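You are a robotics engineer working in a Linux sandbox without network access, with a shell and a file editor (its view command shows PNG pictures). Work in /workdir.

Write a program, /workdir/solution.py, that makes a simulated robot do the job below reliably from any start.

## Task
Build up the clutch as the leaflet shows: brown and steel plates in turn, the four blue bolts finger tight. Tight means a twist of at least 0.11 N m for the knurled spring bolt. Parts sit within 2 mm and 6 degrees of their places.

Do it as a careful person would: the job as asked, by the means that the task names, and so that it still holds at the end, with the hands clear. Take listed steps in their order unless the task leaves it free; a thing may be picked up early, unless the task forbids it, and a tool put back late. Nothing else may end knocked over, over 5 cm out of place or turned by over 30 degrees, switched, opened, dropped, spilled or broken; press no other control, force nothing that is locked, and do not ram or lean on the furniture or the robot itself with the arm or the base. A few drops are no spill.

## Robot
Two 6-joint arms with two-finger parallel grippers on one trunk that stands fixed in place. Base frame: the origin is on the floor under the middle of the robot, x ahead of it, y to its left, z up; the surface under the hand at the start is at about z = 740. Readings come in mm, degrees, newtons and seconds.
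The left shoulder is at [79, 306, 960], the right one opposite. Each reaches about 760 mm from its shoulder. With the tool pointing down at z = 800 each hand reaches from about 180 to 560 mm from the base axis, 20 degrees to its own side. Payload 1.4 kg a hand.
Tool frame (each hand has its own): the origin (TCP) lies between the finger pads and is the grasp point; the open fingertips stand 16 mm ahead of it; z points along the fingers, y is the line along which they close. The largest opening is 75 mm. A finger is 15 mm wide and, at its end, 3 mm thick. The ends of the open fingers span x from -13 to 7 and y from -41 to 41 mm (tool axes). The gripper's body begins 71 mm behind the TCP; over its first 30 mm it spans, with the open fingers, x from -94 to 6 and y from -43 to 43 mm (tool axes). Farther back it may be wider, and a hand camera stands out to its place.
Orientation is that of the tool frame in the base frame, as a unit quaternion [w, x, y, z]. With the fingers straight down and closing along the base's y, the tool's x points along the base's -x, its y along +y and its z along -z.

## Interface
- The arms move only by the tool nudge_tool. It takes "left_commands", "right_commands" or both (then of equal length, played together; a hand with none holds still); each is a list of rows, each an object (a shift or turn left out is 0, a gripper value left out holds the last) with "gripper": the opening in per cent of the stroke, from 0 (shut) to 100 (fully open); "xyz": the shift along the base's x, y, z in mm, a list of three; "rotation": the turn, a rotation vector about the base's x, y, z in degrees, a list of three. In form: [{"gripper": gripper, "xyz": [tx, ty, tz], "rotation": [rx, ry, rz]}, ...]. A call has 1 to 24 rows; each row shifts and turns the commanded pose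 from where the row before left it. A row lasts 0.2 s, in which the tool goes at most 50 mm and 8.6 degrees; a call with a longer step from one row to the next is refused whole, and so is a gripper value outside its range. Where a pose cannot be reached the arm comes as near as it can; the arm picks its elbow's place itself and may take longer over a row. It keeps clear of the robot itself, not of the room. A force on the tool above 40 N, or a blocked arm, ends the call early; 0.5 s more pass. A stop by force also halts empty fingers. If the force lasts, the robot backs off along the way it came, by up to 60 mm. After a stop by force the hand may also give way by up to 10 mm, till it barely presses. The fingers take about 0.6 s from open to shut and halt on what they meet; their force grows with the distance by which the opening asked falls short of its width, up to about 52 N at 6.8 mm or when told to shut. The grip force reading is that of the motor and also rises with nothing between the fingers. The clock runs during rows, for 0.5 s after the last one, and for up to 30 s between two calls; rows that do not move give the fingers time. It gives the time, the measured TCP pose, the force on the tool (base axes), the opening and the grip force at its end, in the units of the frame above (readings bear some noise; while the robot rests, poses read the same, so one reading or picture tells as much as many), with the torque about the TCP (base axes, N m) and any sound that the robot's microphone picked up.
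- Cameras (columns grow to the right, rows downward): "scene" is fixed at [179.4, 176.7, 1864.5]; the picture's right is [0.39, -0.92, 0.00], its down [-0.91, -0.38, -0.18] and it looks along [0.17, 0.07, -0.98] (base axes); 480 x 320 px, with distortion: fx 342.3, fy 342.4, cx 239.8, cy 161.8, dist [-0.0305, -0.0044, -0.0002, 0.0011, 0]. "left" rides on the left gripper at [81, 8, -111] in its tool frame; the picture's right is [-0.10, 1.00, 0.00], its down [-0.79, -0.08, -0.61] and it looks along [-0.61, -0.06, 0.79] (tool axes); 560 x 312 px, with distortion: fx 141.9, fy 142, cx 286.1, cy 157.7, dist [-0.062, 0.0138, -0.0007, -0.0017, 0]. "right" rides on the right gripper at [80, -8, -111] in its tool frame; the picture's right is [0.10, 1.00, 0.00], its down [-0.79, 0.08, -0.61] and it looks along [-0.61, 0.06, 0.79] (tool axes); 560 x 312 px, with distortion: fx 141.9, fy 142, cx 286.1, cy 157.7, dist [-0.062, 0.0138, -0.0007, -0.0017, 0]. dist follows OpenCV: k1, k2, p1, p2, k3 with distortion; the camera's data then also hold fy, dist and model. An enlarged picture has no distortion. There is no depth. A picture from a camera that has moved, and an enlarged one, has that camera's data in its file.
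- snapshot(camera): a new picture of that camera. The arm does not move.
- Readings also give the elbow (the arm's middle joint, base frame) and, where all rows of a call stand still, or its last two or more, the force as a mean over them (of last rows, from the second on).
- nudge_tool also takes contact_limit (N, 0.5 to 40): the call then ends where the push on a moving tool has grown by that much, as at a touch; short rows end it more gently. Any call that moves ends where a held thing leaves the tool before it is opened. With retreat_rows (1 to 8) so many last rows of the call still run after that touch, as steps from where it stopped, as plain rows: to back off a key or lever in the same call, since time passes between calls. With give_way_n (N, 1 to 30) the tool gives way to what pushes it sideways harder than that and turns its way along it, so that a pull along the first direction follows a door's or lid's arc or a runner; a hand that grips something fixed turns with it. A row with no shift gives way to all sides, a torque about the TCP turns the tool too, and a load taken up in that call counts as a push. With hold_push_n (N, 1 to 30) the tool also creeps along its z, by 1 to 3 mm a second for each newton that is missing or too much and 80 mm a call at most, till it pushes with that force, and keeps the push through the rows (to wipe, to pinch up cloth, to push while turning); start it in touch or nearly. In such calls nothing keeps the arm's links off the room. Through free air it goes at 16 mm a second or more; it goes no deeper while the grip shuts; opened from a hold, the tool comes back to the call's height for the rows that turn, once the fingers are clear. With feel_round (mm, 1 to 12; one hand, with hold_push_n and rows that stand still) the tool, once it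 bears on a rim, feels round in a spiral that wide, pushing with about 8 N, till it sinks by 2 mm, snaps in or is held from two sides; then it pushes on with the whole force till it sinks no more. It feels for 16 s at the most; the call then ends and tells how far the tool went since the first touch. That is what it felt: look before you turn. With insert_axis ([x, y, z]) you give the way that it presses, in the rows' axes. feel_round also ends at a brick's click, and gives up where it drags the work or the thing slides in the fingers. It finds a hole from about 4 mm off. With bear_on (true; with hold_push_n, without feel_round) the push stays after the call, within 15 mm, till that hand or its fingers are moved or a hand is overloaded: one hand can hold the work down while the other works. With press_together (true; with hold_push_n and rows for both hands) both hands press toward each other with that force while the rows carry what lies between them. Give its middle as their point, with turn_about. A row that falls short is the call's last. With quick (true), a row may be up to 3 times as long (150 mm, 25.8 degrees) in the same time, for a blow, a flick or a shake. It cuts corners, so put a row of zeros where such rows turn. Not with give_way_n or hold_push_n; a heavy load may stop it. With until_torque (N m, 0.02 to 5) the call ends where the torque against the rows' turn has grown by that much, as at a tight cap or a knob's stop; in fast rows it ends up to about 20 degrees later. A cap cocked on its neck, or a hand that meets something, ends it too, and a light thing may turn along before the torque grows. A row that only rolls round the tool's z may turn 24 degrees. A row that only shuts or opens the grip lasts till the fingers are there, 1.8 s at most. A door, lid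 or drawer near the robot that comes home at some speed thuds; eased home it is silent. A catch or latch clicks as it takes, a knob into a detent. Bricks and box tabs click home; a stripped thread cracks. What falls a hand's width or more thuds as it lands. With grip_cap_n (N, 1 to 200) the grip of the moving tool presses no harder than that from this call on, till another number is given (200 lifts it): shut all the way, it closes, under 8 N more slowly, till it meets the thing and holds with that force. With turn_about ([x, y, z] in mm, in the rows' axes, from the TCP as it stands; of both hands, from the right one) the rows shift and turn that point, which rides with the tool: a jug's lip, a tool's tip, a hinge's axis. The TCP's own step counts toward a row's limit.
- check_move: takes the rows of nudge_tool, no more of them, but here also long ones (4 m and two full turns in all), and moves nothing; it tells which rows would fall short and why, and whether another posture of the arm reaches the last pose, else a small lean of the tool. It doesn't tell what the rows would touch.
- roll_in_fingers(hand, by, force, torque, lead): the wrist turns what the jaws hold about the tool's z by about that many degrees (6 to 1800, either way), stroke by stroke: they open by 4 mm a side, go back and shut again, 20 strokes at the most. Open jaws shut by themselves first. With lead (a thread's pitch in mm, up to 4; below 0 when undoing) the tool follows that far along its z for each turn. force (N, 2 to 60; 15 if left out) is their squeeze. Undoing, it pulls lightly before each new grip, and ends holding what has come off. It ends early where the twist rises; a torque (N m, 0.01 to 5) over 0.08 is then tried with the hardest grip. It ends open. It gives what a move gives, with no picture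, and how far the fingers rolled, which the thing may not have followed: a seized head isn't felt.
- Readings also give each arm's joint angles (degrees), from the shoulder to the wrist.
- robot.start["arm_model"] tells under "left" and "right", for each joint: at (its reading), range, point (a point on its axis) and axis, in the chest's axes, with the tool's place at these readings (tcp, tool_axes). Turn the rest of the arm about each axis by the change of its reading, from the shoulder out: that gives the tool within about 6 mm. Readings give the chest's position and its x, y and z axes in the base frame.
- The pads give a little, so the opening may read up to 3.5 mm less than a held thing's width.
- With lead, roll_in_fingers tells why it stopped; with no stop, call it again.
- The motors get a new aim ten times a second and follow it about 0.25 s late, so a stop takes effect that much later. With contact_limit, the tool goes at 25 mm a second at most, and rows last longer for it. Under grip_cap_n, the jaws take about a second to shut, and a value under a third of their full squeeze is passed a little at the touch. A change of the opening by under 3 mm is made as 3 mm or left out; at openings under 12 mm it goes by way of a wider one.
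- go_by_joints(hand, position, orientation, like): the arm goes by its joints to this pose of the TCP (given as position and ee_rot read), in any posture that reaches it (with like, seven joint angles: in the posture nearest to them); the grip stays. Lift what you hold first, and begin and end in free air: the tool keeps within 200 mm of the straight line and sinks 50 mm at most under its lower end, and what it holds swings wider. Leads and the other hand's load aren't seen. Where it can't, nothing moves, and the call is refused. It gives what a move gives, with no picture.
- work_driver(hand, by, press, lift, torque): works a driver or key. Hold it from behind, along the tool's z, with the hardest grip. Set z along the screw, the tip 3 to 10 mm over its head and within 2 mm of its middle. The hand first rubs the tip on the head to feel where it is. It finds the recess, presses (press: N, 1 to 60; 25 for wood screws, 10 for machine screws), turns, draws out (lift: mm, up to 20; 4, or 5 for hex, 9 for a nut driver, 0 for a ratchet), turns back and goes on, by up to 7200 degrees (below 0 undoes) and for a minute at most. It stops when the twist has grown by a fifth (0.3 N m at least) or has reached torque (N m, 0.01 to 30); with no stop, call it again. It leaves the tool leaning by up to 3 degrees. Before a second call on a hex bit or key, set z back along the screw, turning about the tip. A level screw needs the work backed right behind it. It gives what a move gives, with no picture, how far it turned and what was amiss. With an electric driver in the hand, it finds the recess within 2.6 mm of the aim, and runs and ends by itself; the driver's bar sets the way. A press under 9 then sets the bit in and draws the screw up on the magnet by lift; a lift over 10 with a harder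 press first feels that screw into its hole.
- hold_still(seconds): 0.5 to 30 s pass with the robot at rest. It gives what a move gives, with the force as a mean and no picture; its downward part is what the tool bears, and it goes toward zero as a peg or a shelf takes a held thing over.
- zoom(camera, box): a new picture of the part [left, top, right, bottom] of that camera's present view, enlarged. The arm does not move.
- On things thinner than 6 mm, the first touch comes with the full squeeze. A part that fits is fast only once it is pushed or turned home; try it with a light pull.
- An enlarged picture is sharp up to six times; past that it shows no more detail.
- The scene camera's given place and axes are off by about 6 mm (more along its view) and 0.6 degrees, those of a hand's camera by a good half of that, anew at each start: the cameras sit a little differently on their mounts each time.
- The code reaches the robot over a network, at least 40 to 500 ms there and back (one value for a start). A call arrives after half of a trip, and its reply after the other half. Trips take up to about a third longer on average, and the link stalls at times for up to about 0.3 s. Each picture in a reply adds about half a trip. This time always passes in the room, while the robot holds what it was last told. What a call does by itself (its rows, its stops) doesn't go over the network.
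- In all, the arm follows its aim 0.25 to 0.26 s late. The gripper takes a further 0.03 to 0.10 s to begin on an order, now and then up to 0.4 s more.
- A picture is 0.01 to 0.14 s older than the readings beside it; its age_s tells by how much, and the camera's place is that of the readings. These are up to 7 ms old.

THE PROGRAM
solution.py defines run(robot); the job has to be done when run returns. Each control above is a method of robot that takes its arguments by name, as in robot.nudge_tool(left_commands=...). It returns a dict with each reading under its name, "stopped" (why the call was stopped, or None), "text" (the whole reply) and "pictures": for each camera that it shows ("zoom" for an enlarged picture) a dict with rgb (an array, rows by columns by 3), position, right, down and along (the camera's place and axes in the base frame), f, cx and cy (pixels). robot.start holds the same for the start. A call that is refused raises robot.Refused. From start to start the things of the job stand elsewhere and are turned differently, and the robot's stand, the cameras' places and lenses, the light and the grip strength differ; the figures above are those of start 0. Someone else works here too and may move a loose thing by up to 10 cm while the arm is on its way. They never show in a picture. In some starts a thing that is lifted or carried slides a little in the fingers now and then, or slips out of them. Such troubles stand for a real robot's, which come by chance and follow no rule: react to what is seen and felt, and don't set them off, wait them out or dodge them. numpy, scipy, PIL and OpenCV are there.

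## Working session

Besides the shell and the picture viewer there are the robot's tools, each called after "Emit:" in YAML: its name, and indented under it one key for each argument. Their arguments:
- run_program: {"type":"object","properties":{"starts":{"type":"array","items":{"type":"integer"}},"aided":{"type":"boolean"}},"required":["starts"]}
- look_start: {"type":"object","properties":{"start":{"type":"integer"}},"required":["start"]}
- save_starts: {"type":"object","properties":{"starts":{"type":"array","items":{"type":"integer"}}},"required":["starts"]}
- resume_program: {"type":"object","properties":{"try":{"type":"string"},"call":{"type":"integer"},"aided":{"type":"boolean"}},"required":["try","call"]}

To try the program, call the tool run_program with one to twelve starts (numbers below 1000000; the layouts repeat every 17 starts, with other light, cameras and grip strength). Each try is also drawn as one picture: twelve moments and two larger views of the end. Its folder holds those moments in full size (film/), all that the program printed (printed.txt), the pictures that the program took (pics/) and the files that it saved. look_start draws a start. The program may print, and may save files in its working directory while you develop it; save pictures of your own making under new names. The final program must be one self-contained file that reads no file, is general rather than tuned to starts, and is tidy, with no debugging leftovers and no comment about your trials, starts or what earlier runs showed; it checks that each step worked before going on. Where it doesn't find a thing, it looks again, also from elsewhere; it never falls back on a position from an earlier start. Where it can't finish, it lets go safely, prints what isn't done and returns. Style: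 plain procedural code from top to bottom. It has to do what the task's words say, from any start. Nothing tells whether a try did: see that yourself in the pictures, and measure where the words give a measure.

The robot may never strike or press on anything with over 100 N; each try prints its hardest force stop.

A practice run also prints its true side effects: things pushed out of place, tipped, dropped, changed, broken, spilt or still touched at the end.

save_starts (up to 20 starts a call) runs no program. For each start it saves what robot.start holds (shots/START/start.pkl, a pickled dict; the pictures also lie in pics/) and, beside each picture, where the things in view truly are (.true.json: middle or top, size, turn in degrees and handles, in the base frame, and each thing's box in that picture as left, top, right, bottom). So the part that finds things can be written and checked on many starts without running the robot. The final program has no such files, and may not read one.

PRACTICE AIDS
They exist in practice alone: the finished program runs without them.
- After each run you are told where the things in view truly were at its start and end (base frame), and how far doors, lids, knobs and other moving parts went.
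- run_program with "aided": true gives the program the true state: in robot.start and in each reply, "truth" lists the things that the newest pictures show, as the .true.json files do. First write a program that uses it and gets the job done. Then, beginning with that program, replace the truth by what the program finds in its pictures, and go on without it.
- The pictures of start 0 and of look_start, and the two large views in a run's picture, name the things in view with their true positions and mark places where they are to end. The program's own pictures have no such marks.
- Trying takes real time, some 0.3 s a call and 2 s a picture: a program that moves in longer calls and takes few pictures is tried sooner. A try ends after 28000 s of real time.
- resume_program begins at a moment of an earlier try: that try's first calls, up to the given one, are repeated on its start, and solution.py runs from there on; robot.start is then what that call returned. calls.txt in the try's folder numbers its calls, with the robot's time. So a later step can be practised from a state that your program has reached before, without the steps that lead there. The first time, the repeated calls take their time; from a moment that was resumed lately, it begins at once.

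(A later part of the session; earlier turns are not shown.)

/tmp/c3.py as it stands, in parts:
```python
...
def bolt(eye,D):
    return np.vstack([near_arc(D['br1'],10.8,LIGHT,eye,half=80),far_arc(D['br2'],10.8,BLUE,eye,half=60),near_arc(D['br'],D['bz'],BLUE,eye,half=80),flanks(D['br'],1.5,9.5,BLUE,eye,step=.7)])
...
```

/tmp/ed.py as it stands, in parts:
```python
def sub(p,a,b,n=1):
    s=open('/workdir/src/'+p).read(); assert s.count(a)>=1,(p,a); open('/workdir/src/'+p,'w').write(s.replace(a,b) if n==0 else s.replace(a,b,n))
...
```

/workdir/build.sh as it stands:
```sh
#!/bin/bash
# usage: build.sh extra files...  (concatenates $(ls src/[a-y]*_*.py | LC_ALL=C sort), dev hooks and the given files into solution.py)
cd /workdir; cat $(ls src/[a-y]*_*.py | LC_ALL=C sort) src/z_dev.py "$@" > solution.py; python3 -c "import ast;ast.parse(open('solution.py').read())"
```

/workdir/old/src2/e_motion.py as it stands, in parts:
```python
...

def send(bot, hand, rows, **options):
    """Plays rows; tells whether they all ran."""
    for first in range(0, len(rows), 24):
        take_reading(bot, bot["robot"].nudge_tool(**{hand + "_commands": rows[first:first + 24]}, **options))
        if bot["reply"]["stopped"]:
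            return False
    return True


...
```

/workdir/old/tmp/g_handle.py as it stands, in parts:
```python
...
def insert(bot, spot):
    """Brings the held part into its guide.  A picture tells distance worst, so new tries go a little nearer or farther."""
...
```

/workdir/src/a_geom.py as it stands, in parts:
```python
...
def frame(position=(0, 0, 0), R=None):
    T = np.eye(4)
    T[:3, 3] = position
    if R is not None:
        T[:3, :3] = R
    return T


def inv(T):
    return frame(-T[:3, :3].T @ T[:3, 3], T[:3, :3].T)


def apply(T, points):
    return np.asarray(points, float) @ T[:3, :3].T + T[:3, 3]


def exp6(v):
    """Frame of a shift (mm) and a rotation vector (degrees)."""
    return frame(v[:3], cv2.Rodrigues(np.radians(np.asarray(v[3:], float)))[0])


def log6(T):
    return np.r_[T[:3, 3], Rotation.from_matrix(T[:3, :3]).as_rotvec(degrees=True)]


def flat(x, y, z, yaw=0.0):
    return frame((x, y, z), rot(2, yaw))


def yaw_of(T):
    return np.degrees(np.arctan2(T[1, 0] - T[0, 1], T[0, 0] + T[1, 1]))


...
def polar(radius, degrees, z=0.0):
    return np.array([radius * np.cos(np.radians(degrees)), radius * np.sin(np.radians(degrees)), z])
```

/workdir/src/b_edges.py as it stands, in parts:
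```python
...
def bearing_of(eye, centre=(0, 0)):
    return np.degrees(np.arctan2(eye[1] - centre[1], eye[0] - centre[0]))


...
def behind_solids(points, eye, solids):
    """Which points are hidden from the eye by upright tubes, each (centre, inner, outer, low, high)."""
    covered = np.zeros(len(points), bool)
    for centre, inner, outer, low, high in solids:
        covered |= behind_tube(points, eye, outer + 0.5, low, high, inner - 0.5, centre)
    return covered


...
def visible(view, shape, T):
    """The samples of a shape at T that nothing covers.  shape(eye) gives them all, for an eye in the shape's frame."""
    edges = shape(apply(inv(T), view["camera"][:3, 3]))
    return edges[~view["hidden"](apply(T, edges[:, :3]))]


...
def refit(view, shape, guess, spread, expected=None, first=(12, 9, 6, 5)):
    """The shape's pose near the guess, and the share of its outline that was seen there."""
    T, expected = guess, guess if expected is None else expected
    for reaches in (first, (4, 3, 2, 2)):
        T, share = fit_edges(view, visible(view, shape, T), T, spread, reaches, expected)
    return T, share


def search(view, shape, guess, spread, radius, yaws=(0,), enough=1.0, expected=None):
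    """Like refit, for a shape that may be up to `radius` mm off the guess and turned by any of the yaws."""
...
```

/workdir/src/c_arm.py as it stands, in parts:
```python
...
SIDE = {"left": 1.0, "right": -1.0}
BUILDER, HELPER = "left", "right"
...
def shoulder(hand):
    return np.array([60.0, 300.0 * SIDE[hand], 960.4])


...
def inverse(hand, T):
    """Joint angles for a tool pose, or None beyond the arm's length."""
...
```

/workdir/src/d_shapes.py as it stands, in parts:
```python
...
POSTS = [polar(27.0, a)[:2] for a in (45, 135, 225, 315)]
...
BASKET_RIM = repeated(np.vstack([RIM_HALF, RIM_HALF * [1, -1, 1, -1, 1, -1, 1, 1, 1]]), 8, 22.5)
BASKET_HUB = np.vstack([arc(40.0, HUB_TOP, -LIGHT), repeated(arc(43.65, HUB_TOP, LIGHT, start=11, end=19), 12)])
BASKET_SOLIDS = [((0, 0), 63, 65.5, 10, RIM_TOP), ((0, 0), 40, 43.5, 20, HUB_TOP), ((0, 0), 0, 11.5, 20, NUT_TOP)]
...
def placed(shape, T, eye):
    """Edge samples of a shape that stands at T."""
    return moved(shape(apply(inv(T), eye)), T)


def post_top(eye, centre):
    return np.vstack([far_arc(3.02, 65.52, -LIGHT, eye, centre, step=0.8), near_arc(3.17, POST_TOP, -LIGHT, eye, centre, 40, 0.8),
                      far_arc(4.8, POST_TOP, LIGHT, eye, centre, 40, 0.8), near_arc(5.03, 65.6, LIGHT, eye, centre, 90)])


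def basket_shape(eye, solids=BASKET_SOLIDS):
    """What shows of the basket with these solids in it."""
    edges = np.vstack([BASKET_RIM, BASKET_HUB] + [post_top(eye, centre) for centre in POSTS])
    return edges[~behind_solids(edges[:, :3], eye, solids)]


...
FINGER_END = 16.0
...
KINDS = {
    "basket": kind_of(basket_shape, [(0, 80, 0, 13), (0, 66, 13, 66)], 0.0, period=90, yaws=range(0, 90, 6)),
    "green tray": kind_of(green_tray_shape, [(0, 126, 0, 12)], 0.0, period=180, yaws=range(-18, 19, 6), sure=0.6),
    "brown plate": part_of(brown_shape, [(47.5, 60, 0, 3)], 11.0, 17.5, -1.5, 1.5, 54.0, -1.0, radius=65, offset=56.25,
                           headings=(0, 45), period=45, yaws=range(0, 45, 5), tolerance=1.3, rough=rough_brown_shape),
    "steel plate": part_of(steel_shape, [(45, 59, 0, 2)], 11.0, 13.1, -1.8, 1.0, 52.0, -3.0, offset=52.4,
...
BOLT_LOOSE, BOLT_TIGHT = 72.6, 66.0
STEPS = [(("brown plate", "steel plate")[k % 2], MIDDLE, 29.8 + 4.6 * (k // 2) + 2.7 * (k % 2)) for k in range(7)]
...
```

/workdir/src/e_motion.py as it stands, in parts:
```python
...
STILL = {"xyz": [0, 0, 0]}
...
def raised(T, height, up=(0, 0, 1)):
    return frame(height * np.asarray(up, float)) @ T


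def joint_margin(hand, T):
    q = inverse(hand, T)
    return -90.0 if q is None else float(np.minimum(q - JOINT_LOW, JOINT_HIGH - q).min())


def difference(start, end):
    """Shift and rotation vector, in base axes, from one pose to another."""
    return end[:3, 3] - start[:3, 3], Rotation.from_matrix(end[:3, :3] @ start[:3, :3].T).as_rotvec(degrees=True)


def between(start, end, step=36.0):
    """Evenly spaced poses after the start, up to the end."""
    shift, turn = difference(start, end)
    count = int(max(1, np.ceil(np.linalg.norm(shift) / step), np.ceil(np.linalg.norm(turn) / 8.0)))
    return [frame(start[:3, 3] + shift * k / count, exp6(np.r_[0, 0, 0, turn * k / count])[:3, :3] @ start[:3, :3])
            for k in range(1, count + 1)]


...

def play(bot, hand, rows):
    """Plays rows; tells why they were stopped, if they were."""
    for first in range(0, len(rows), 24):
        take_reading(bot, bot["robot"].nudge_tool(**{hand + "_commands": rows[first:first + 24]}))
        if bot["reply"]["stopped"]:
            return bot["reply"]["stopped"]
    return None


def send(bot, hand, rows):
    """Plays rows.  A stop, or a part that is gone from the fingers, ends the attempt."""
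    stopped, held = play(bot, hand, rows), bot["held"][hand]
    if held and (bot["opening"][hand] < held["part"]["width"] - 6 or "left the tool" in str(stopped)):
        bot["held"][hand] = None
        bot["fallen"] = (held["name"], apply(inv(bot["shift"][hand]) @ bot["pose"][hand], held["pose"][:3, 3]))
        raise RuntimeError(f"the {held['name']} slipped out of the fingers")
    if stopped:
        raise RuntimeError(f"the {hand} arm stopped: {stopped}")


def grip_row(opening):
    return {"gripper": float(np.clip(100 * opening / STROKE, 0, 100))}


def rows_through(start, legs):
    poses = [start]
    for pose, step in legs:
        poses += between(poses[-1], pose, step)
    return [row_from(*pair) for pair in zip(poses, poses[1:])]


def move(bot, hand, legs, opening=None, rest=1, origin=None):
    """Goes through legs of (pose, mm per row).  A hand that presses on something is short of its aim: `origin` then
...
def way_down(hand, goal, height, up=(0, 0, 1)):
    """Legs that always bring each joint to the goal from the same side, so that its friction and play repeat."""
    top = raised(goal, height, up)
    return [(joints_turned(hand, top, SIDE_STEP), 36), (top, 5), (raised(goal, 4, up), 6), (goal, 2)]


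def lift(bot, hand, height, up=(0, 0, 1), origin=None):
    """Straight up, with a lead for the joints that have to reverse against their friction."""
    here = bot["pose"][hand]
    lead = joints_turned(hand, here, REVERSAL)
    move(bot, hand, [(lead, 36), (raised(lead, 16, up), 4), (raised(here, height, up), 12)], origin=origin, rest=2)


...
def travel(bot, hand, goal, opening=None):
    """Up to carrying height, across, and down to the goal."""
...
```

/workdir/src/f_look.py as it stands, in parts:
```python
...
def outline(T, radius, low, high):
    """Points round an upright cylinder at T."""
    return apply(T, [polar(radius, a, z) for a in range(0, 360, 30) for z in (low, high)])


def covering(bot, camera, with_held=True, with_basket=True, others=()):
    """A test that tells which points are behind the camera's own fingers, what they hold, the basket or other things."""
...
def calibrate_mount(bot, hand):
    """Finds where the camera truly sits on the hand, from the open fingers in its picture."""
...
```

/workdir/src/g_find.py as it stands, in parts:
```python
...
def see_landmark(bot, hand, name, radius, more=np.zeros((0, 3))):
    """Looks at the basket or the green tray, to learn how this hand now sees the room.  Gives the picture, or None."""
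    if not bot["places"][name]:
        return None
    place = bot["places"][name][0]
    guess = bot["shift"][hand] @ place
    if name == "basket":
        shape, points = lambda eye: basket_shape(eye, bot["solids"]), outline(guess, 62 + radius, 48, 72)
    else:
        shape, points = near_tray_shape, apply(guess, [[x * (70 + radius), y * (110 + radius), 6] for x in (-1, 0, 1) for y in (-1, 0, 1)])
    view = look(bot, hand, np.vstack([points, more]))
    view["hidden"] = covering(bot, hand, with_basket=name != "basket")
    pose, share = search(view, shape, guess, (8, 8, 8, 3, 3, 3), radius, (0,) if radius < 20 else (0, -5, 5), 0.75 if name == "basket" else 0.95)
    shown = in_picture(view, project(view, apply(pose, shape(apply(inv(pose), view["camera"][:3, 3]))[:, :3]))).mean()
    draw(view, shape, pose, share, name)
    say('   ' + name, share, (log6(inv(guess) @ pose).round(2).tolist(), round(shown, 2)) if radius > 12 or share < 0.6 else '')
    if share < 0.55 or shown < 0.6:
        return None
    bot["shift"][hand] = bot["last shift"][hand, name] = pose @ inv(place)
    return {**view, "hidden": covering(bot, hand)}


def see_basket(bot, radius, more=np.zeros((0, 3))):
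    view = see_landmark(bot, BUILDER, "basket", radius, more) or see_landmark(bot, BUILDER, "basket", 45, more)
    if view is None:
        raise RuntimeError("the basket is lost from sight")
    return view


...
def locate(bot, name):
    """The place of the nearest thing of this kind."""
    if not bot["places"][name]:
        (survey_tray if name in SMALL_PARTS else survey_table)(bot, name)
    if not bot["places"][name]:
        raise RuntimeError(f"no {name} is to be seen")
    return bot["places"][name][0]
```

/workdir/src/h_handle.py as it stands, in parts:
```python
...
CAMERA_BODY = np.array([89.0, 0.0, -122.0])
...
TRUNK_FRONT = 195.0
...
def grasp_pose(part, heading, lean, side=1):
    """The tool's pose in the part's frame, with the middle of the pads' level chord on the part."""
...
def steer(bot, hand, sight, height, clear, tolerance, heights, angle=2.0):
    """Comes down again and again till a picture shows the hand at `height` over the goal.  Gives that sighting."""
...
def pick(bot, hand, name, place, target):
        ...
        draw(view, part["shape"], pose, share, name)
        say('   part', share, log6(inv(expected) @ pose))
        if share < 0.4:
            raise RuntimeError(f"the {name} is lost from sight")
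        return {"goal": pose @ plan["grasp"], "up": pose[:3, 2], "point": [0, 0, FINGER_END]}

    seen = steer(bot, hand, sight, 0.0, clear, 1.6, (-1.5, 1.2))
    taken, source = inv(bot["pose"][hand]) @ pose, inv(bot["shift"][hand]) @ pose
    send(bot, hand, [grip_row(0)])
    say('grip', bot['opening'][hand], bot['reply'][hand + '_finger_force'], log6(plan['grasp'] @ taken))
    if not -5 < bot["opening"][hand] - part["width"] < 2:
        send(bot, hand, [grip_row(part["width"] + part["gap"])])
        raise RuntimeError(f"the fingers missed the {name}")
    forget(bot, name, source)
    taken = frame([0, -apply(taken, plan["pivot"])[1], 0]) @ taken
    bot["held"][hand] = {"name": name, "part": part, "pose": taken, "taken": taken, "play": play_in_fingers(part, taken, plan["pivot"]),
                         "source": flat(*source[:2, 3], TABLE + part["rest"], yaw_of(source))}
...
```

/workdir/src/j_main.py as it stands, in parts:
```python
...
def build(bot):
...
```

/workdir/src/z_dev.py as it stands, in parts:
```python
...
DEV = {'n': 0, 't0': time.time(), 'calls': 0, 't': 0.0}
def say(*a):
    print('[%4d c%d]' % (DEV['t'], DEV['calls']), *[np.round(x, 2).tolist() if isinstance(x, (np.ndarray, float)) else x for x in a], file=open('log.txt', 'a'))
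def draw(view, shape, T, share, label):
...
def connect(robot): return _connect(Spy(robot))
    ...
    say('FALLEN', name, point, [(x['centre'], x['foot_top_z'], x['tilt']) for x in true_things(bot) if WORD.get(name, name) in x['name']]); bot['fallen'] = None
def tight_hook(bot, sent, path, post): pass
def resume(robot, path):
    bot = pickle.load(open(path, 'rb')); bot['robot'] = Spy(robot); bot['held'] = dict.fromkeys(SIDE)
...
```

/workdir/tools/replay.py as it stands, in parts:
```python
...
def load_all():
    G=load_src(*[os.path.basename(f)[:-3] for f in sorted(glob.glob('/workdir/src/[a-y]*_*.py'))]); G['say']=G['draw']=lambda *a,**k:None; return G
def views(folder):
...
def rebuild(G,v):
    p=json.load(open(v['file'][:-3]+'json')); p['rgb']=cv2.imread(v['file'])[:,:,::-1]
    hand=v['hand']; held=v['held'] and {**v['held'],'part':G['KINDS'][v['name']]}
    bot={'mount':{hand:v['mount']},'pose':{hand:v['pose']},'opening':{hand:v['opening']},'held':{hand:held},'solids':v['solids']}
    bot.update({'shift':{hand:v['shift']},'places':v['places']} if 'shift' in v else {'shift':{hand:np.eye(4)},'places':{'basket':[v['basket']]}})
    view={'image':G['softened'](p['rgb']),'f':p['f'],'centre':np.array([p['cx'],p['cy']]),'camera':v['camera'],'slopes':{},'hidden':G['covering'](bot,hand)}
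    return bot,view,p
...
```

```bash
cd /workdir; cat tools/replay.py tools/lg.sh tools/bl.sh tools/pz.py /tmp/ed.py /tmp/t1.py /tmp/t2.py; ls runs | tail -15; du -sh runs; df -h . | tail -1
```

```text
import sys,json,time; sys.path.insert(0,'/workdir/tools')
from dev import *
def load_all():
    G=load_src(*[os.path.basename(f)[:-3] for f in sorted(glob.glob('/workdir/src/[a-y]*_*.py'))]); G['say']=G['draw']=lambda *a,**k:None; return G
def views(folder):
    f=open(folder+'/views.pkl','rb'); V=[]
    while True:
        try: V.append(pickle.load(f))
        except EOFError: break
    Z=sorted(glob.glob(folder+'/pics/*_zoom.png'),key=lambda p:int(os.path.basename(p).split('_')[0]))
    L={}
    for l in open(folder+'/log.txt'):
        try: c=int(l.split('c')[1].split(']')[0])
        except: continue
        L.setdefault(c,[]).append(l.split(']',1)[1].strip())
    for v in V:
        if v['n']<=len(Z): v['file']=Z[v['n']-1]
        v['log']=L.get(v['call'],[]); v['next']=L.get(v['call']+1,[]); v['folder']=folder
    return [v for v in V if 'file' in v]
def rebuild(G,v):
    p=json.load(open(v['file'][:-3]+'json')); p['rgb']=cv2.imread(v['file'])[:,:,::-1]
    hand=v['hand']; held=v['held'] and {**v['held'],'part':G['KINDS'][v['name']]}
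    bot={'mount':{hand:v['mount']},'pose':{hand:v['pose']},'opening':{hand:v['opening']},'held':{hand:held},'solids':v['solids']}
    bot.update({'shift':{hand:v['shift']},'places':v['places']} if 'shift' in v else {'shift':{hand:np.eye(4)},'places':{'basket':[v['basket']]}})
    view={'image':G['softened'](p['rgb']),'f':p['f'],'centre':np.array([p['cx'],p['cy']]),'camera':v['camera'],'slopes':{},'hidden':G['covering'](bot,hand)}
    return bot,view,p
def show(G,view,shape,T,label='',sc=1.5,im=None):
    E,px,n=G['edges_in_view'](view,T,G['visible'](view,shape,T))
    if im is None: im=cv2.resize(np.clip(view['image'],0,255).astype(np.uint8)[:,:,::-1],None,fx=sc,fy=sc,interpolation=cv2.INTER_CUBIC)
    if len(E):
        off,st=G['match_edges'](view,px,n,E[:,6:],2)
        for u,o,s in zip(px,off,st): cv2.circle(im,tuple(np.round(((u+.5)*sc-.5)*8).astype(int)),6,(0,255,0) if s>0 and abs(o)<1 else (0,0,255),-1,cv2.LINE_AA,3)
    cv2.putText(im,label,(4,16),0,.5,(0,255,255),1); return im
def tiles_at(G,V,last):
    """panorama made of the consecutive tiles that end at call `last`, with a bot"""
    vs=[v for v in V if v['call']<=last]; out=[vs.pop()]
    P=lambda v:json.load(open(v['file'][:-3]+'json'))
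    while vs and vs[-1]['call']==out[-1]['call']-1 and not vs[-1]['log']: out.append(vs.pop())
    T=[]
    for v in out[::-1]:
        bot,view,p=rebuild(G,v); T.append({**view,'image':p['rgb']})
    size=np.array(T[0]['image'].shape[1::-1],float); f=np.median([t['f'] for t in T])
    corners=np.array([(c-t['centre'])*f/t['f'] for t in T for c in (0,size)]); centre,(w,h)=-corners.min(0),np.ptp(corners,axis=0).astype(int)
    image=np.full((h,w,3),90,np.uint8)
    for t in T:
        s=f/t['f']; cv2.warpAffine(np.ascontiguousarray(t['image'],np.uint8),np.c_[s*np.eye(2),centre-s*t['centre']],(w,h),image,cv2.INTER_LINEAR,cv2.BORDER_TRANSPARENT)
    bot['steps']=G['STEPS'][v['step']:]
    return bot,{**T[0],'image':image,'f':f,'centre':centre}
#!/bin/bash
# compact log: lg.sh folder [from] [to]
sed -e 's/, /,/g' -e 's/^\[ *\([0-9]*\) c\([0-9]*\)\]/\2/' -e 's/  */ /g' $1/log.txt | sed -n "${2:-1},${3:-\$}p" | cut -c1-${4:-170}
#!/bin/bash
# bolt log: bl.sh folder fromcall tocall
tools/lg.sh $1 | awk -v a=$2 -v b=$3 '$1>=a && $1<=b' | grep -v ' basket 0\.[6-9][0-9]* $' | sed -e 's/,np.float64([0-9.]*))//' | cut -c1-${4:-125}
# pz.py out cols scale folder call call ...   montage of the zoom pictures of these calls (turned upright), overlays if there are any
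import sys; sys.path.insert(0,'/workdir/tools')
from replay import *
out,cols,sc=sys.argv[1],int(sys.argv[2]),float(sys.argv[3]); ims=[]
for a in sys.argv[4:]:
    if not a.rstrip('p').isdigit(): folder='/workdir/runs/'+a; V={v['call']:v for v in views(folder)}; continue
    c=int(a.rstrip('p')); f='%s/v%04d.jpg'%(folder,c)
    im=cv2.imread(f if os.path.exists(f) and not a.endswith('p') else V[c]['file']); im=cv2.resize(im,(int(840*sc),int(468*sc)),interpolation=cv2.INTER_CUBIC)
    if V[c]['hand']!='scene': im=im[::-1,::-1].copy()
    cv2.putText(im,folder[-9:]+' %d'%c,(4,16),0,.5,(0,255,255),1); ims.append(im)
grid(ims,cols,out)

def sub(p,a,b,n=1):
    s=open('/workdir/src/'+p).read(); assert s.count(a)>=1,(p,a); open('/workdir/src/'+p,'w').write(s.replace(a,b) if n==0 else s.replace(a,b,n))
def between(p,a,b,new):
    s=open('/workdir/src/'+p).read(); i=s.index(a); j=s.index(b,i) if b else len(s); open('/workdir/src/'+p,'w').write(s[:i]+new+s[j:])
def run(robot):
    try:
        bot = resume(robot, '/workdir/runs/026_start5/bot127.pkl'); bot.update({'last shift': {}, 'mistaken': []})
        bot['steps'] = STEPS[3:]; bot['solids'] = bot['solids'][:-1]
        say(settle(bot, *bot['steps'][0])); done_hook(bot, 'steel plate', MIDDLE)
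    except Exception: say('CRASH', traceback.format_exc()); raise
def tight_hook(bot, sent, path, post):
    if len(bot['steps']) != 4: return
    sent = swing(bot, sent, [path[1]], 33.7)
    sent = swing(bot, sent, [sent], 0)
    steps = between(sent, path[0], 0.5)
    a, b = sent, path[0]
    for k in range(1, 13):
        f = k / 24; s, t = difference(a, b); T = frame(a[:3, 3] + f * s, exp6(np.r_[0, 0, 0, f * t])[:3, :3] @ a[:3, :3])
        sent = swing(bot, sent, [T], None, 3)
        say('UNDO', np.linalg.norm(f * t), np.linalg.norm(difference(a, bot['pose']['left'])[1]), twist_on(bot, post), bot['reply']['left_moment'][2])
    sent = swing(bot, sent, [path[1]], None, 3); say('REDO', twist_on(bot, post), bot['reply']['left_moment'][2], bot['opening']['left'])
    if len(path) > 2:
        sent = swing(bot, sent, between(path[1], path[2])[:2], None, 3); say('REDO', twist_on(bot, post), bot['reply']['left_moment'][2], bot['opening']['left'])
    swing(bot, sent, [sent], 33.7)
def run(robot):
    try:
        DEV['limit'] = 850
        bot = connect(robot)
        for hand in SIDE: calibrate_mount(bot, hand)
        locate(bot, 'basket')
        bot['steps'] = STEPS[-4:]
        build(bot)
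    except TimeoutError: say('LIMIT')
    except Exception: say('CRASH', traceback.format_exc())
029_start0
029_start16
029_start2
030_start18
030_start19
030_start20
030_start21
030_start23
030_start24
030_start25
030_start26
030_start27
030_start31
030_start33
030_start5
4.4G	runs
/dev/vda        252G  6.1G   76G   8% /
```

```bash
cd /workdir; for d in runs/030_*; do echo $d; grep -h "TRUE pressure\|DONE 15\|DONE 16\|DONE 17\|LIMIT" $d/log.txt | cut -c1-170; done
```

```text
runs/030_start18
[ 622 c452] TRUE pressure plate [501.0, 162.0] -91.0 [(1.0, 0.0, [775.0, 809.0], 0)]
[ 764 c553] DONE 15 spring real 1524 cpu 135
[ 824 c607] DONE 16 spring real 1682 cpu 145
[1084 c714] DONE 17 bolt real 3100 cpu 154
[1592 c919] LIMIT
runs/030_start19
[ 703 c505] TRUE pressure plate [590.0, 79.0] -92.0 [(1.0, 1.0, [775.0, 809.0], 0)]
[ 821 c590] DONE 15 spring real 1566 cpu 130
[ 883 c645] DONE 16 spring real 1747 cpu 142
[1390 c919] LIMIT
runs/030_start20
[ 615 c427] TRUE pressure plate [502.0, 132.0] -97.0 [(-1.0, 1.0, [775.0, 809.0], 0)]
[ 743 c519] DONE 15 spring real 1522 cpu 117
[ 794 c556] DONE 16 spring real 1649 cpu 124
[1168 c729] DONE 17 bolt real 4368 cpu 136
[1370 c807] LIMIT
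runs/030_start21
runs/030_start23
[ 572 c460] TRUE pressure plate [536.0, 234.0] -83.0 [(-1.0, 1.0, [775.0, 809.0], 0)]
[ 690 c550] DONE 15 spring real 1359 cpu 130
[ 727 c579] DONE 16 spring real 1431 cpu 136
[ 981 c684] DONE 17 bolt real 2689 cpu 143
[1505 c925] LIMIT
runs/030_start24
[ 760 c410] TRUE pressure plate [548.0, 131.0] -82.0 [(1.0, 0.0, [775.0, 809.0], 0)]
[ 914 c497] DONE 15 spring real 1670 cpu 108
[ 969 c528] DONE 16 spring real 1819 cpu 114
[1262 c625] DONE 17 bolt real 3395 cpu 121
[1711 c786] LIMIT
runs/030_start25
[ 676 c431] TRUE pressure plate [526.0, 137.0] -88.0 [(0.0, 0.0, [775.0, 809.0], 0)]
[ 820 c530] DONE 15 spring real 1636 cpu 119
[ 862 c559] DONE 16 spring real 1752 cpu 125
[1122 c657] DONE 17 bolt real 2960 cpu 133
[1592 c835] LIMIT
runs/030_start26
[ 762 c423] TRUE pressure plate [586.0, 148.0] -82.0 [(-1.0, 1.0, [775.0, 809.0], 0)]
[ 932 c520] DONE 15 spring real 1774 cpu 110
[ 998 c559] DONE 16 spring real 1936 cpu 116
[1144 c641] DONE 17 bolt real 2399 cpu 128
[1723 c844] LIMIT
runs/030_start27
[ 863 c626] TRUE pressure plate [507.0, 105.0] -93.0 [(1.0, -1.0, [775.0, 809.0], 0)]
[ 999 c726] DONE 15 spring real 1995 cpu 192
[1037 c755] DONE 16 spring real 2085 cpu 198
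[1284 c851] DONE 17 bolt real 3494 cpu 205
[1641 c1006] LIMIT
runs/030_start31
[ 720 c515] TRUE pressure plate [564.0, 12.0] 90.0 [(0.0, 1.0, [775.0, 809.0], 0)]
[ 849 c610] DONE 15 spring real 1670 cpu 120
[ 886 c639] DONE 16 spring real 1773 cpu 125
[1360 c913] LIMIT
runs/030_start33
[ 748 c510] TRUE pressure plate [639.0, 27.0] -86.0 [(1.0, -1.0, [775.0, 809.0], 0)]
[ 957 c669] DONE 15 spring real 1924 cpu 129
[1016 c705] DONE 16 spring real 2030 cpu 136
[1501 c988] DONE 17 bolt real 5381 cpu 159
[1511 c993] LIMIT
runs/030_start5
[ 627 c424] TRUE pressure plate [491.0, 241.0] -81.0 [(0.0, 0.0, [775.0, 809.0], 0)]
[ 797 c538] DONE 15 spring real 1580 cpu 124
[ 847 c573] DONE 16 spring real 1700 cpu 130
[1155 c699] DONE 17 bolt real 3822 cpu 139
[1470 c834] LIMIT
```

```bash
cd /workdir; cat > /tmp/b1.py <<'EOF'
import sys; sys.path.insert(0,'/workdir/tools')
from replay import *
G=load_all(); globals().update({k:v for k,v in G.items() if not k.startswith('__')})
np.set_printoptions(precision=2,suppress=True,linewidth=160)
for s in sys.argv[1:]:
    V=[v for v in views('/workdir/runs/030_start'+s) if v['step']>=12 and any(l.startswith('basket') for l in v['log'])]
    print(s,len(V))
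    for v in V[::max(1,len(V)//14)]:
        bot,view,p=rebuild(G,v); hand='left'; guess=v['shift']@v['places']['basket'][0]
        view['hidden']=covering(bot,hand,with_basket=False)
        rim=lambda eye: basket_shape(eye,v['solids'])
        def red(eye):
            e=placed(red_shape,flat(0,0,35),eye); return e[~behind_solids(e[:,:3],eye,v['solids'])]
        both=lambda eye: np.vstack([rim(eye),red(eye)])
        T,s0=search(view,both,guess,(8,8,8,3,3,3),25,enough=0.75)
        T1,s1=refit(view,rim,T,(8,8,8,3,3,3),first=(4,3)); T2,s2=refit(view,red,T,(8,8,8,3,3,3),first=(4,3))
        eye=apply(inv(T),view['camera'][:3,3])
        print(v['call'],v['step'],'el %.0f'%np.degrees(np.arctan2(eye[2]-54,np.hypot(*eye[:2]))),v['log'][0][7:11],'both %.2f rim %.2f red %.2f'%(s0,s1,s2),len(visible(view,rim,T)),len(visible(view,red,T)),log6(inv(T1@flat(0,0,60))@T2@flat(0,0,60)))
EOF
python3 /tmp/b1.py 5 24 33
```

```text
5 110
443 12 el 68 0.98 both 0.96 rim 0.98 red 0.94 446 387 [-0.17 -0.24 -0.22 -0.09 -0.18  0.12]
459 12 el 66 0.99 both 0.95 rim 0.99 red 0.93 476 398 [-0.22 -0.17 -0.26 -0.12 -0.2   0.18]
504 13 el 57 0.96 both 0.92 rim 0.96 red 0.91 400 359 [-0.21 -0.23 -0.19 -0.01 -0.05  0.12]
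537 14 el 55 0.95 both 0.90 rim 0.95 red 0.88 331 337 [-0.17 -0.19 -0.15 -0.05 -0.03  0.12]
567 15 el 58 0.98 both 0.92 rim 0.98 red 0.89 287 330 [-0.12 -0.22 -0.27 -0.13 -0.12  0.2 ]
596 16 el 53 0.98 both 0.91 rim 0.98 red 0.88 273 324 [-0.12 -0.23 -0.13 -0.05  0.06  0.17]
611 16 el 62 0.96 both 0.89 rim 0.96 red 0.88 306 350 [-0.06 -0.37 -0.3   0.24  0.04  0.3 ]
632 16 el 59 0.97 both 0.77 rim 0.97 red 0.88 290 337 [ 0.7  -0.71 -0.31  0.25 -0.01  0.03]
662 16 el 58 0.96 both 0.80 rim 0.96 red 0.89 287 319 [ 0.32 -0.82 -0.2   0.13  0.07  0.1 ]
681 16 el 63 0.95 both 0.78 rim 0.95 red 0.87 298 341 [ 0.23 -0.93 -0.29  0.25  0.04  0.11]
713 17 el 57 0.96 both 0.88 rim 0.96 red 0.87 273 325 [-0.24 -0.47 -0.34  0.07 -0.07 -0.14]
729 17 el 60 0.88 both 0.81 rim 0.88 red 0.83 320 342 [-0.16 -0.52 -0.64 -0.17  0.03  0.72]
743 17 el 44 0.91 both 0.68 rim 0.90 red 0.80 263 285 [-0.08 -0.48 -0.62  0.03  0.   -0.24]
775 17 el 44 0.9 both 0.80 rim 0.90 red 0.84 252 276 [-0.2   0.32 -0.64  0.07 -0.01 -0.3 ]
811 18 el 50 0.97 both 0.78 rim 0.97 red 0.87 287 199 [-0.28  0.27 -0.6  -0.03 -0.13 -0.9 ]
826 18 el 48 0.97 both 0.80 rim 0.97 red 0.80 274 307 [-0.32  0.29 -0.48 -0.07 -0.06 -1.11]
24 111
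422 12 el 53 0.94 both 0.91 rim 0.94 red 0.94 467 371 [ 0.58  0.26  0.06 -0.31 -0.23  0.05]
438 12 el 53 0.97 both 0.89 rim 0.97 red 0.90 476 381 [ 0.6   0.22 -0.13 -0.14 -0.11  0.06]
464 13 el 41 0.95 both 0.89 rim 0.95 red 0.89 311 318 [ 0.56  0.11 -0.13  0.   -0.1  -0.03]
491 14 el 43 0.98 both 0.93 rim 0.98 red 0.94 279 202 [ 0.63  0.17 -0.19 -0.13 -0.14  0.02]
518 15 el 48 0.95 both 0.87 rim 0.95 red 0.88 305 343 [ 0.59  0.14 -0.14 -0.02 -0.07 -0.01]
545 16 el 41 0.96 both 0.84 rim 0.96 red 0.88 290 324 [ 0.56  0.23 -0.06 -0.04 -0.08 -0.13]
560 16 el 52 0.91 both 0.83 rim 0.91 red 0.84 320 346 [ 0.58  0.13 -0.12 -0.01  0.04 -0.68]
580 16 el 50 0.9 both 0.76 rim 0.90 red 0.84 306 337 [ 0.86 -0.36 -0.32  0.16  0.01 -0.96]
614 16 el 49 0.86 both 0.71 rim 0.86 red 0.84 302 335 [ 0.71 -0.62 -0.38  0.1  -0.01 -0.8 ]
644 17 el 42 0.96 both 0.90 rim 0.96 red 0.89 255 308 [ 0.23 -0.48 -0.38 -0.04 -0.15 -0.48]
659 17 el 50 0.97 both 0.86 rim 0.97 red 0.79 272 293 [ 0.15 -0.51 -0.22 -0.06  0.05 -0.32]
673 17 el 46 0.92 both 0.72 rim 0.92 red 0.70 253 281 [ 0.31 -0.45 -0.55  0.01  0.06 -0.07]
704 17 el 45 0.96 both 0.80 rim 0.96 red 0.79 247 271 [ 0.31 -0.41 -0.51 -0.02  0.04  0.35]
728 17 el 54 0.94 both 0.83 rim 0.94 red 0.89 291 326 [ 0.29 -0.51 -0.46  0.12 -0.01 -0.89]
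755 18 el 53 0.94 both 0.88 rim 0.94 red 0.84 284 305 [ 0.32 -0.27 -0.21 -0.1  -0.06  0.24]
768 18 el 50 0.96 both 0.85 rim 0.96 red 0.88 277 296 [ 0.37 -0.46 -0.56  0.04 -0.12 -0.35]
33 159
528 12 el 29 0.91 both 0.93 rim 0.91 red 0.95 476 361 [ 0.28 -0.53 -0.08 -0.01 -0.06 -0.08]
551 12 el 21 0.85 both 0.86 rim 0.85 red 0.94 425 337 [ 0.33 -0.6  -0.12 -0.05 -0.02 -0.13]
573 12 el 20 0.9 both 0.87 rim 0.90 red 0.91 419 338 [ 0.33 -0.59 -0.1  -0.05 -0.07 -0.11]
595 12 el 20 0.86 both 0.88 rim 0.86 red 0.94 439 343 [ 0.35 -0.61 -0.16 -0.05 -0.02 -0.09]
634 13 el 14 0.82 both 0.80 rim 0.82 red 0.93 307 304 [ 0.28 -0.68 -0.12 -0.07 -0.1  -0.4 ]
726 16 el 30 0.94 both 0.93 rim 0.94 red 0.91 314 332 [ 0.49  0.12 -0.09 -0.01 -0.05 -0.38]
749 16 el 17 0.65 both 0.82 rim 0.84 red 0.89 253 279 [ 0.65  0.01 -0.2  -0.07 -0.05 -0.49]
773 16 el 25 0.49 both 0.75 rim 0.85 red 0.82 271 290 [ 0.9  -0.03 -0.24 -0.1   0.03 -0.19]
803 16 el 22 0.89 both 0.79 rim 0.89 red 0.90 255 287 [ 0.94 -0.04 -0.22 -0.08 -0.02 -0.2 ]
831 16 el 19 0.9 both 0.83 rim 0.90 red 0.94 254 276 [ 0.84 -0.43 -0.36 -0.05 -0.04 -0.27]
855 16 el 17 0.79 both 0.66 rim 0.79 red 0.89 252 275 [-0.5  -0.43 -0.22 -0.08 -0.07 -0.29]
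885 16 el 20 0.91 both 0.78 rim 0.91 red 0.89 253 275 [ 0.8  -0.64 -0.35 -0.11 -0.08 -0.42]
913 16 el 20 0.85 both 0.74 rim 0.85 red 0.89 252 282 [ 0.92 -0.08 -0.21 -0.04 -0.05 -0.11]
940 16 el 19 0.89 both 0.84 rim 0.89 red 0.92 255 277 [ 0.83 -0.46 -0.35 -0.08 -0.05 -0.33]
974 16 el 16 0.84 both 0.81 rim 0.84 red 0.89 250 276 [ 0.81 -0.39 -0.19 -0.13 -0.09 -0.44]
```

```bash
cd /workdir; cat > /tmp/b2.py <<'EOF'
import sys; sys.path.insert(0,'/workdir/tools')
from replay import *
G=load_all(); globals().update({k:v for k,v in G.items() if not k.startswith('__')})
np.set_printoptions(precision=1,suppress=True,linewidth=160)
grip = {"tip": 0.0, "touch": 3.5, "offset": 0.0}
for s in range(17):
    t=json.load(open(glob.glob('shots/%d/pics/*scene.true.json'%s)[0])); t=t['things'] if isinstance(t,dict) else t
    b=[x for x in t if 'basket' in x['name']][0]; c=b.get('centre') or b.get('middle')
    D=np.hypot(c[0]-60,c[1]-300); out=[]
    toward=bearing_of(np.array(c),shoulder('left')); axis=flat(*(np.array(c[:2])+polar(25,toward)[:2]),740)
    for elbow in (43,48,53):
        options=[]
        for lean in range(12,57,4):
            ends=[]
            for way in (1,-1):
                for swing in range(0,76,4):
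                    T=axis@flat(0,0,80)@grasp_pose(grip,toward+way*swing,lean)
                    if joint_margin('left',T)<7 or inverse('left',T)[2]<elbow or apply(T,CAMERA_BODY)[0]<195: break
                ends.append(swing-4)
            options.append((sum(ends)-1.3*lean,lean,ends))
        out.append(max(options)[1:])
    print(s,c[:2],round(D),out)
EOF
python3 /tmp/b2.py; for s in 5 33 19; do grep -h "stroke [0-9]* [0-9]* [0-9]*$" runs/030_start$s/log.txt | head -3; done
```

```text
0 [499.0, 291.0] 439 [(12, [68, 68]), (12, [68, 68]), (12, [68, 68])]
1 [501.0, 162.0] 462 [(12, [68, 68]), (12, [68, 68]), (12, [68, 68])]
2 [590.0, 79.0] 574 [(52, [56, 56]), (56, [56, 56]), (52, [52, 52])]
3 [502.0, 132.0] 473 [(12, [68, 68]), (12, [68, 68]), (16, [68, 68])]
4 [669.0, 135.0] 631 [(56, [40, 40]), (56, [36, 36]), (56, [32, 32])]
5 [491.0, 241.0] 435 [(12, [68, 68]), (12, [68, 68]), (12, [68, 68])]
6 [536.0, 234.0] 481 [(12, [68, 68]), (16, [68, 68]), (20, [68, 68])]
7 [548.0, 131.0] 516 [(36, [68, 68]), (36, [64, 64]), (40, [64, 64])]
8 [526.0, 137.0] 494 [(20, [68, 68]), (24, [68, 68]), (32, [68, 68])]
9 [586.0, 149.0] 547 [(44, [60, 60]), (48, [60, 60]), (52, [60, 60])]
10 [507.0, 105.0] 488 [(16, [68, 68]), (20, [68, 68]), (28, [68, 68])]
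11 [497.0, 172.0] 455 [(12, [68, 68]), (12, [68, 68]), (12, [68, 68])]
12 [501.0, 97.0] 485 [(16, [68, 68]), (20, [68, 68]), (24, [68, 68])]
13 [534.0, 54.0] 534 [(44, [64, 64]), (40, [60, 60]), (44, [60, 60])]
14 [564.0, 12.0] 580 [(56, [56, 56]), (52, [52, 52]), (56, [52, 52])]
15 [598.0, 157.0] 557 [(48, [60, 60]), (52, [60, 60]), (56, [60, 60])]
16 [639.0, 27.0] 640 [(56, [32, 32]), (56, [32, 32]), (56, [28, 28])]
[ 887 c601] stroke 12 70 70
[1196 c727] stroke 12 70 70
[1447 c820] stroke 12 70 70
[1069 c740] stroke 52 35 35
[ 919 c673] stroke 44 55 55
```

```bash
cd /workdir; cp -r src old/src_1730; cat > src/i_bolts.py <<'EOF'


# ---------------------------------------------------------------- turning the bolts
# A stroke is a list of tool poses round a post, for fingertips at the level of the post's foot.

BOSS_TOP = 69.0
LEAST_TWIST = 0.11
LIGHT_GRIP, FIRM_GRIP = 14, 34


def bolt_height(bot, post, guesses):
    """The height of the bolt's head over the table, from a picture; None if it isn't seen in the post."""
    view = see_basket(bot, 12, outline(bot["shift"][BUILDER] @ post, 12, BOLT_TIGHT, max(guesses) + 14))
    axis = bot["shift"][BUILDER] @ post
    view["hidden"] = covering(bot, BUILDER, with_held=False)
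    pose, share = max([refit(view, bolt_shape, axis @ flat(0, 0, guess), (0.25, 0.25, 3, 0.3, 0.3, 1), first=(6, 5)) for guess in guesses],
                      key=lambda fit: fit[1])
    off = (inv(axis) @ pose)[:3, 3]
    draw(view, bolt_shape, pose, share, 'bolt')
    say('   bolt', share, off)
    return off[2] if share > 0.5 and np.hypot(*off[:2]) < 2.5 and BOLT_TIGHT - 2 < off[2] < 81 else None


def plan_stroke(bot, post):
    """The longest easy clockwise stroke round the post, and its angle."""
    grip = {"tip": 0.0, "touch": 3.5, "offset": 0.0}
    axis = bot["shift"][BUILDER] @ post
    toward = bearing_of(axis[:3, 3], shoulder(BUILDER)) - yaw_of(axis)
    options = []
    for lean in range(12, 57, 4):
        ends = []
        for way in (1, -1):
            for swing in range(0, 76, 4):
                T = axis @ flat(0, 0, 80) @ grasp_pose(grip, toward + way * swing, lean)
                if joint_margin(BUILDER, T) < 7 or inverse(BUILDER, T)[2] < 47 or apply(T, CAMERA_BODY)[0] < TRUNK_FRONT:
                    break
            ends.append(swing - 4)
        options.append((sum(ends) - 1.3 * lean, lean, ends))
    _, lean, (before, after) = max(options)
    if before + after < 20:
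        raise RuntimeError("the bolt is out of reach")
    say('stroke', lean, before, after)
    headings = np.linspace(toward + before, toward - after, int(np.ceil((before + after) / 34)) + 1)
    return [post @ grasp_pose(grip, heading, lean) for heading in headings], before + after


def stroke_sighting(bot, pose, height):
    return {"goal": bot["shift"][BUILDER] @ raised(pose, height), "up": bot["shift"][BUILDER][:3, 2], "point": [0, 0, FINGER_END]}


def learn_stroke(bot, stroke, height, opening):
    """Swings the empty hand over the bolt.  Gives where it has to be sent for each pose of the stroke, and where it is sent now."""
    def sight(pose=stroke[0]):
        see_basket(bot, 20)
        return stroke_sighting(bot, pose, height)

    travel(bot, BUILDER, stroke_sighting(bot, stroke[0], height)["goal"], opening)
    path = [steer(bot, BUILDER, sight, 0.0, 13.0, 3.0, (-2.0, 3.0), 3.0)["goal"]]
    sent = bot["pose"][BUILDER]
    for before, pose in zip(stroke, stroke[1:]):
        goal = path[-1] @ inv(before) @ pose
        move(bot, BUILDER, [(goal, 12)], origin=sent)
        sent = goal
        shift, turn = difference(bot["pose"][BUILDER], sight(pose)["goal"])
        say('   learn', shift, turn)
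        path.append(frame(goal[:3, 3] + shift, exp6(np.r_[0, 0, 0, turn])[:3, :3] @ goal[:3, :3]))
    return path, sent


def twist_on(bot, post):
    """The torque with which the bolt bears against the hand, about the post, with the joints' friction in it."""
    axis, reply = bot["shift"][BUILDER] @ post, bot["reply"]
    lever = (bot["pose"][BUILDER] - axis)[:3, 3] / 1000
    return float((np.array(reply[BUILDER + "_moment"]) + np.cross(lever, reply[BUILDER + "_wrist_force"])) @ axis[:3, 2])


def swing(bot, sent, poses, grip):
    """Grips the bolt and turns the hand through the poses.  The fingers may slide round the head.  Gives where the hand is sent now."""
    rows = [grip_row(0)] + rows_through(sent, [(T, 12) for T in poses]) + [STILL] * 3
    stopped = play(bot, BUILDER, rows, grip_cap_n=grip)
    if stopped and "left the tool" not in stopped:
        raise RuntimeError(f"the {BUILDER} arm stopped: {stopped}")
    return bot["pose"][BUILDER] if stopped else poses[-1]


def swing_back(bot, sent, passed, start, width):
    """Lets go of the bolt, swings back over the poses that were passed, well over the boss, and comes down at the start."""
    rows = rows_through(sent, [(raised(T, 16), 8) for T in [sent] + passed[::-1]] + way_down(BUILDER, start, 16))
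    rows[3].update(grip_row(width + 14))
    send(bot, BUILDER, [grip_row(width + 4)] + rows + [STILL])


def tighten(bot, spot, head):
    """Turns the bolt that stands in a post, stroke by stroke, till it is down and a firm grip has twice felt it tight."""
    post, width = locate(bot, "basket") @ flat(*spot, 0), KINDS["bolt"]["width"]
    stroke, angle = plan_stroke(bot, post)
    learned, sent = learn_stroke(bot, stroke, head + 19, width + 14)
    start = raised(learned[0], -16.5)
    move(bot, BUILDER, [(T, 12) for T in learned[-2:0:-1]] + way_down(BUILDER, start, 16), origin=sent)
    free, felt, doubts = [], 0, 0

    def sight():
        nonlocal head, doubts
        seen = bolt_height(bot, post, head + np.array([0, -2, 2]))
        head, doubts = (head, doubts + 1) if seen is None else ((head + seen) / 2, doubts)
        return stroke_sighting(bot, stroke[0], max(head + 2.5, BOSS_TOP + 2))

    for count in range(int(360 * 11 / angle)):
        goal = steer(bot, BUILDER, sight, 0.0, 15.0, 3.0, (-1.8, 1.8), 4.0)["goal"]
        sent = bot["pose"][BUILDER]
        start = frame((sent + goal)[:3, 3] / 2, goal[:3, :3])
        path = [frame((goal - learned[0])[:3, 3]) @ T for T in learned[1:]]
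        if head > BOLT_TIGHT + 1.5 and count < 360 * 8 / angle or not free:
            made, sent = len(path), swing(bot, sent, path, LIGHT_GRIP)
            free.append(twist_on(bot, post))
            say('  stroke', count, 'head', head, 'twist', free[-1], bot['opening'][BUILDER], bot['reply']['left_finger_force'], (bot['pose'][BUILDER] - path[-1])[:3, 3], bot['reply']['left_wrist_force'])
        else:
            for made in range(1, len(path) + 1):
                sent = swing(bot, sent, [path[made - 1]], FIRM_GRIP)
                twist = twist_on(bot, post) - np.clip(np.median(free), -0.05, 0.15)
                say('  firm', count, made, 'head', head, 'twist', twist, bot['opening'][BUILDER], bot['reply']['left_finger_force'], (bot['pose'][BUILDER] - path[made - 1])[:3, 3], np.linalg.norm(difference(bot['pose'][BUILDER], path[made - 1])[1]))
                if twist > 1.4 * LEAST_TWIST and bot["opening"][BUILDER] > width - 4 and head < BOLT_TIGHT + 1.3:
                    felt += 1
                    break
        if bot["opening"][BUILDER] > width - 4:
            head, doubts = max(BOLT_TIGHT, head - angle / 360 * made / len(path)), max(0, doubts - 1)
        else:
            doubts += 2
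        if felt == 2 or doubts > 5:
            break
        swing_back(bot, sent, path[:made - 1], start, width)
    send(bot, BUILDER, [grip_row(width + 4)])
    lift(bot, BUILDER, 50, bot["shift"][BUILDER][:3, 2], sent)
    if felt < 2:
        raise RuntimeError("the bolt doesn't get tight")
EOF
cat > /tmp/e1.py <<'EOF'
exec(open('/tmp/ed.py').read())
sub('e_motion.py','''def play(bot, hand, rows):''','''def play(bot, hand, rows, **options):''')
sub('e_motion.py','''nudge_tool(**{hand + "_commands": rows[first:first + 24]}))''','''nudge_tool(**{hand + "_commands": rows[first:first + 24]}, **options))''')
sub('e_motion.py','''def send(bot, hand, rows):''','''def send(bot, hand, rows, **options):''')
sub('e_motion.py','''play(bot, hand, rows), bot["held"][hand]''','''play(bot, hand, rows, **options), bot["held"][hand]''')
sub('h_handle.py','''send(bot, hand, [grip_row(0)])''','''send(bot, hand, [grip_row(0)], grip_cap_n=200)''')
sub('d_shapes.py','''def basket_shape(eye, solids=BASKET_SOLIDS):
    """What shows of the basket with these solids in it."""
    edges = np.vstack([BASKET_RIM, BASKET_HUB] + [post_top(eye, centre) for centre in POSTS])
''','''def basket_shape(eye, solids=BASKET_SOLIDS, covered=False):
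    """What shows of the basket with these solids in it, and of the pressure plate that covers it."""
    edges = [BASKET_RIM, BASKET_HUB] + [post_top(eye, centre) for centre in POSTS]
    edges = np.vstack(edges + ([placed(red_shape, flat(0, 0, 35), eye)] if covered else []))
''')
between('g_find.py','''    pose, share = search(view, shape, guess, (8, 8, 8, 3, 3, 3)''','''    shown = in_picture''','''    spread, yaws = (8, 8, 8, 3, 3, 3), (0,) if radius < 20 else (0, -5, 5) if radius < 45 else (0, -6, 6, -12, 12, -18, 18)
    if name == "basket" and not wanted(bot, "pressure plate"):
        pose, rough = search(view, lambda eye: basket_shape(eye, bot["solids"], True), guess, spread, radius, yaws, 0.75)
        pose, share = refit(view, shape, pose, spread, first=(4, 3)) if rough > 0.5 else (pose, rough)
    else:
        pose, share = search(view, shape, guess, spread, radius, yaws, 0.75 if name == "basket" else 0.95)
''')
sub('z_dev.py','def tight_hook(bot, sent, path, post): pass\n','')
EOF
python3 /tmp/e1.py
cat > /tmp/t2.py <<'EOF'
_wanted = wanted
def wanted(bot, name): return 1 if name == 'pressure plate' else _wanted(bot, name)
def run(robot):
    try:
        DEV['limit'] = 800
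        bot = connect(robot)
        for hand in SIDE: calibrate_mount(bot, hand)
        locate(bot, 'basket')
        bot['steps'] = STEPS[-4:]
        build(bot)
    except TimeoutError: say('LIMIT')
    except Exception: say('CRASH', traceback.format_exc())
EOF
./build.sh /tmp/t2.py
```

```text
(no output)
```

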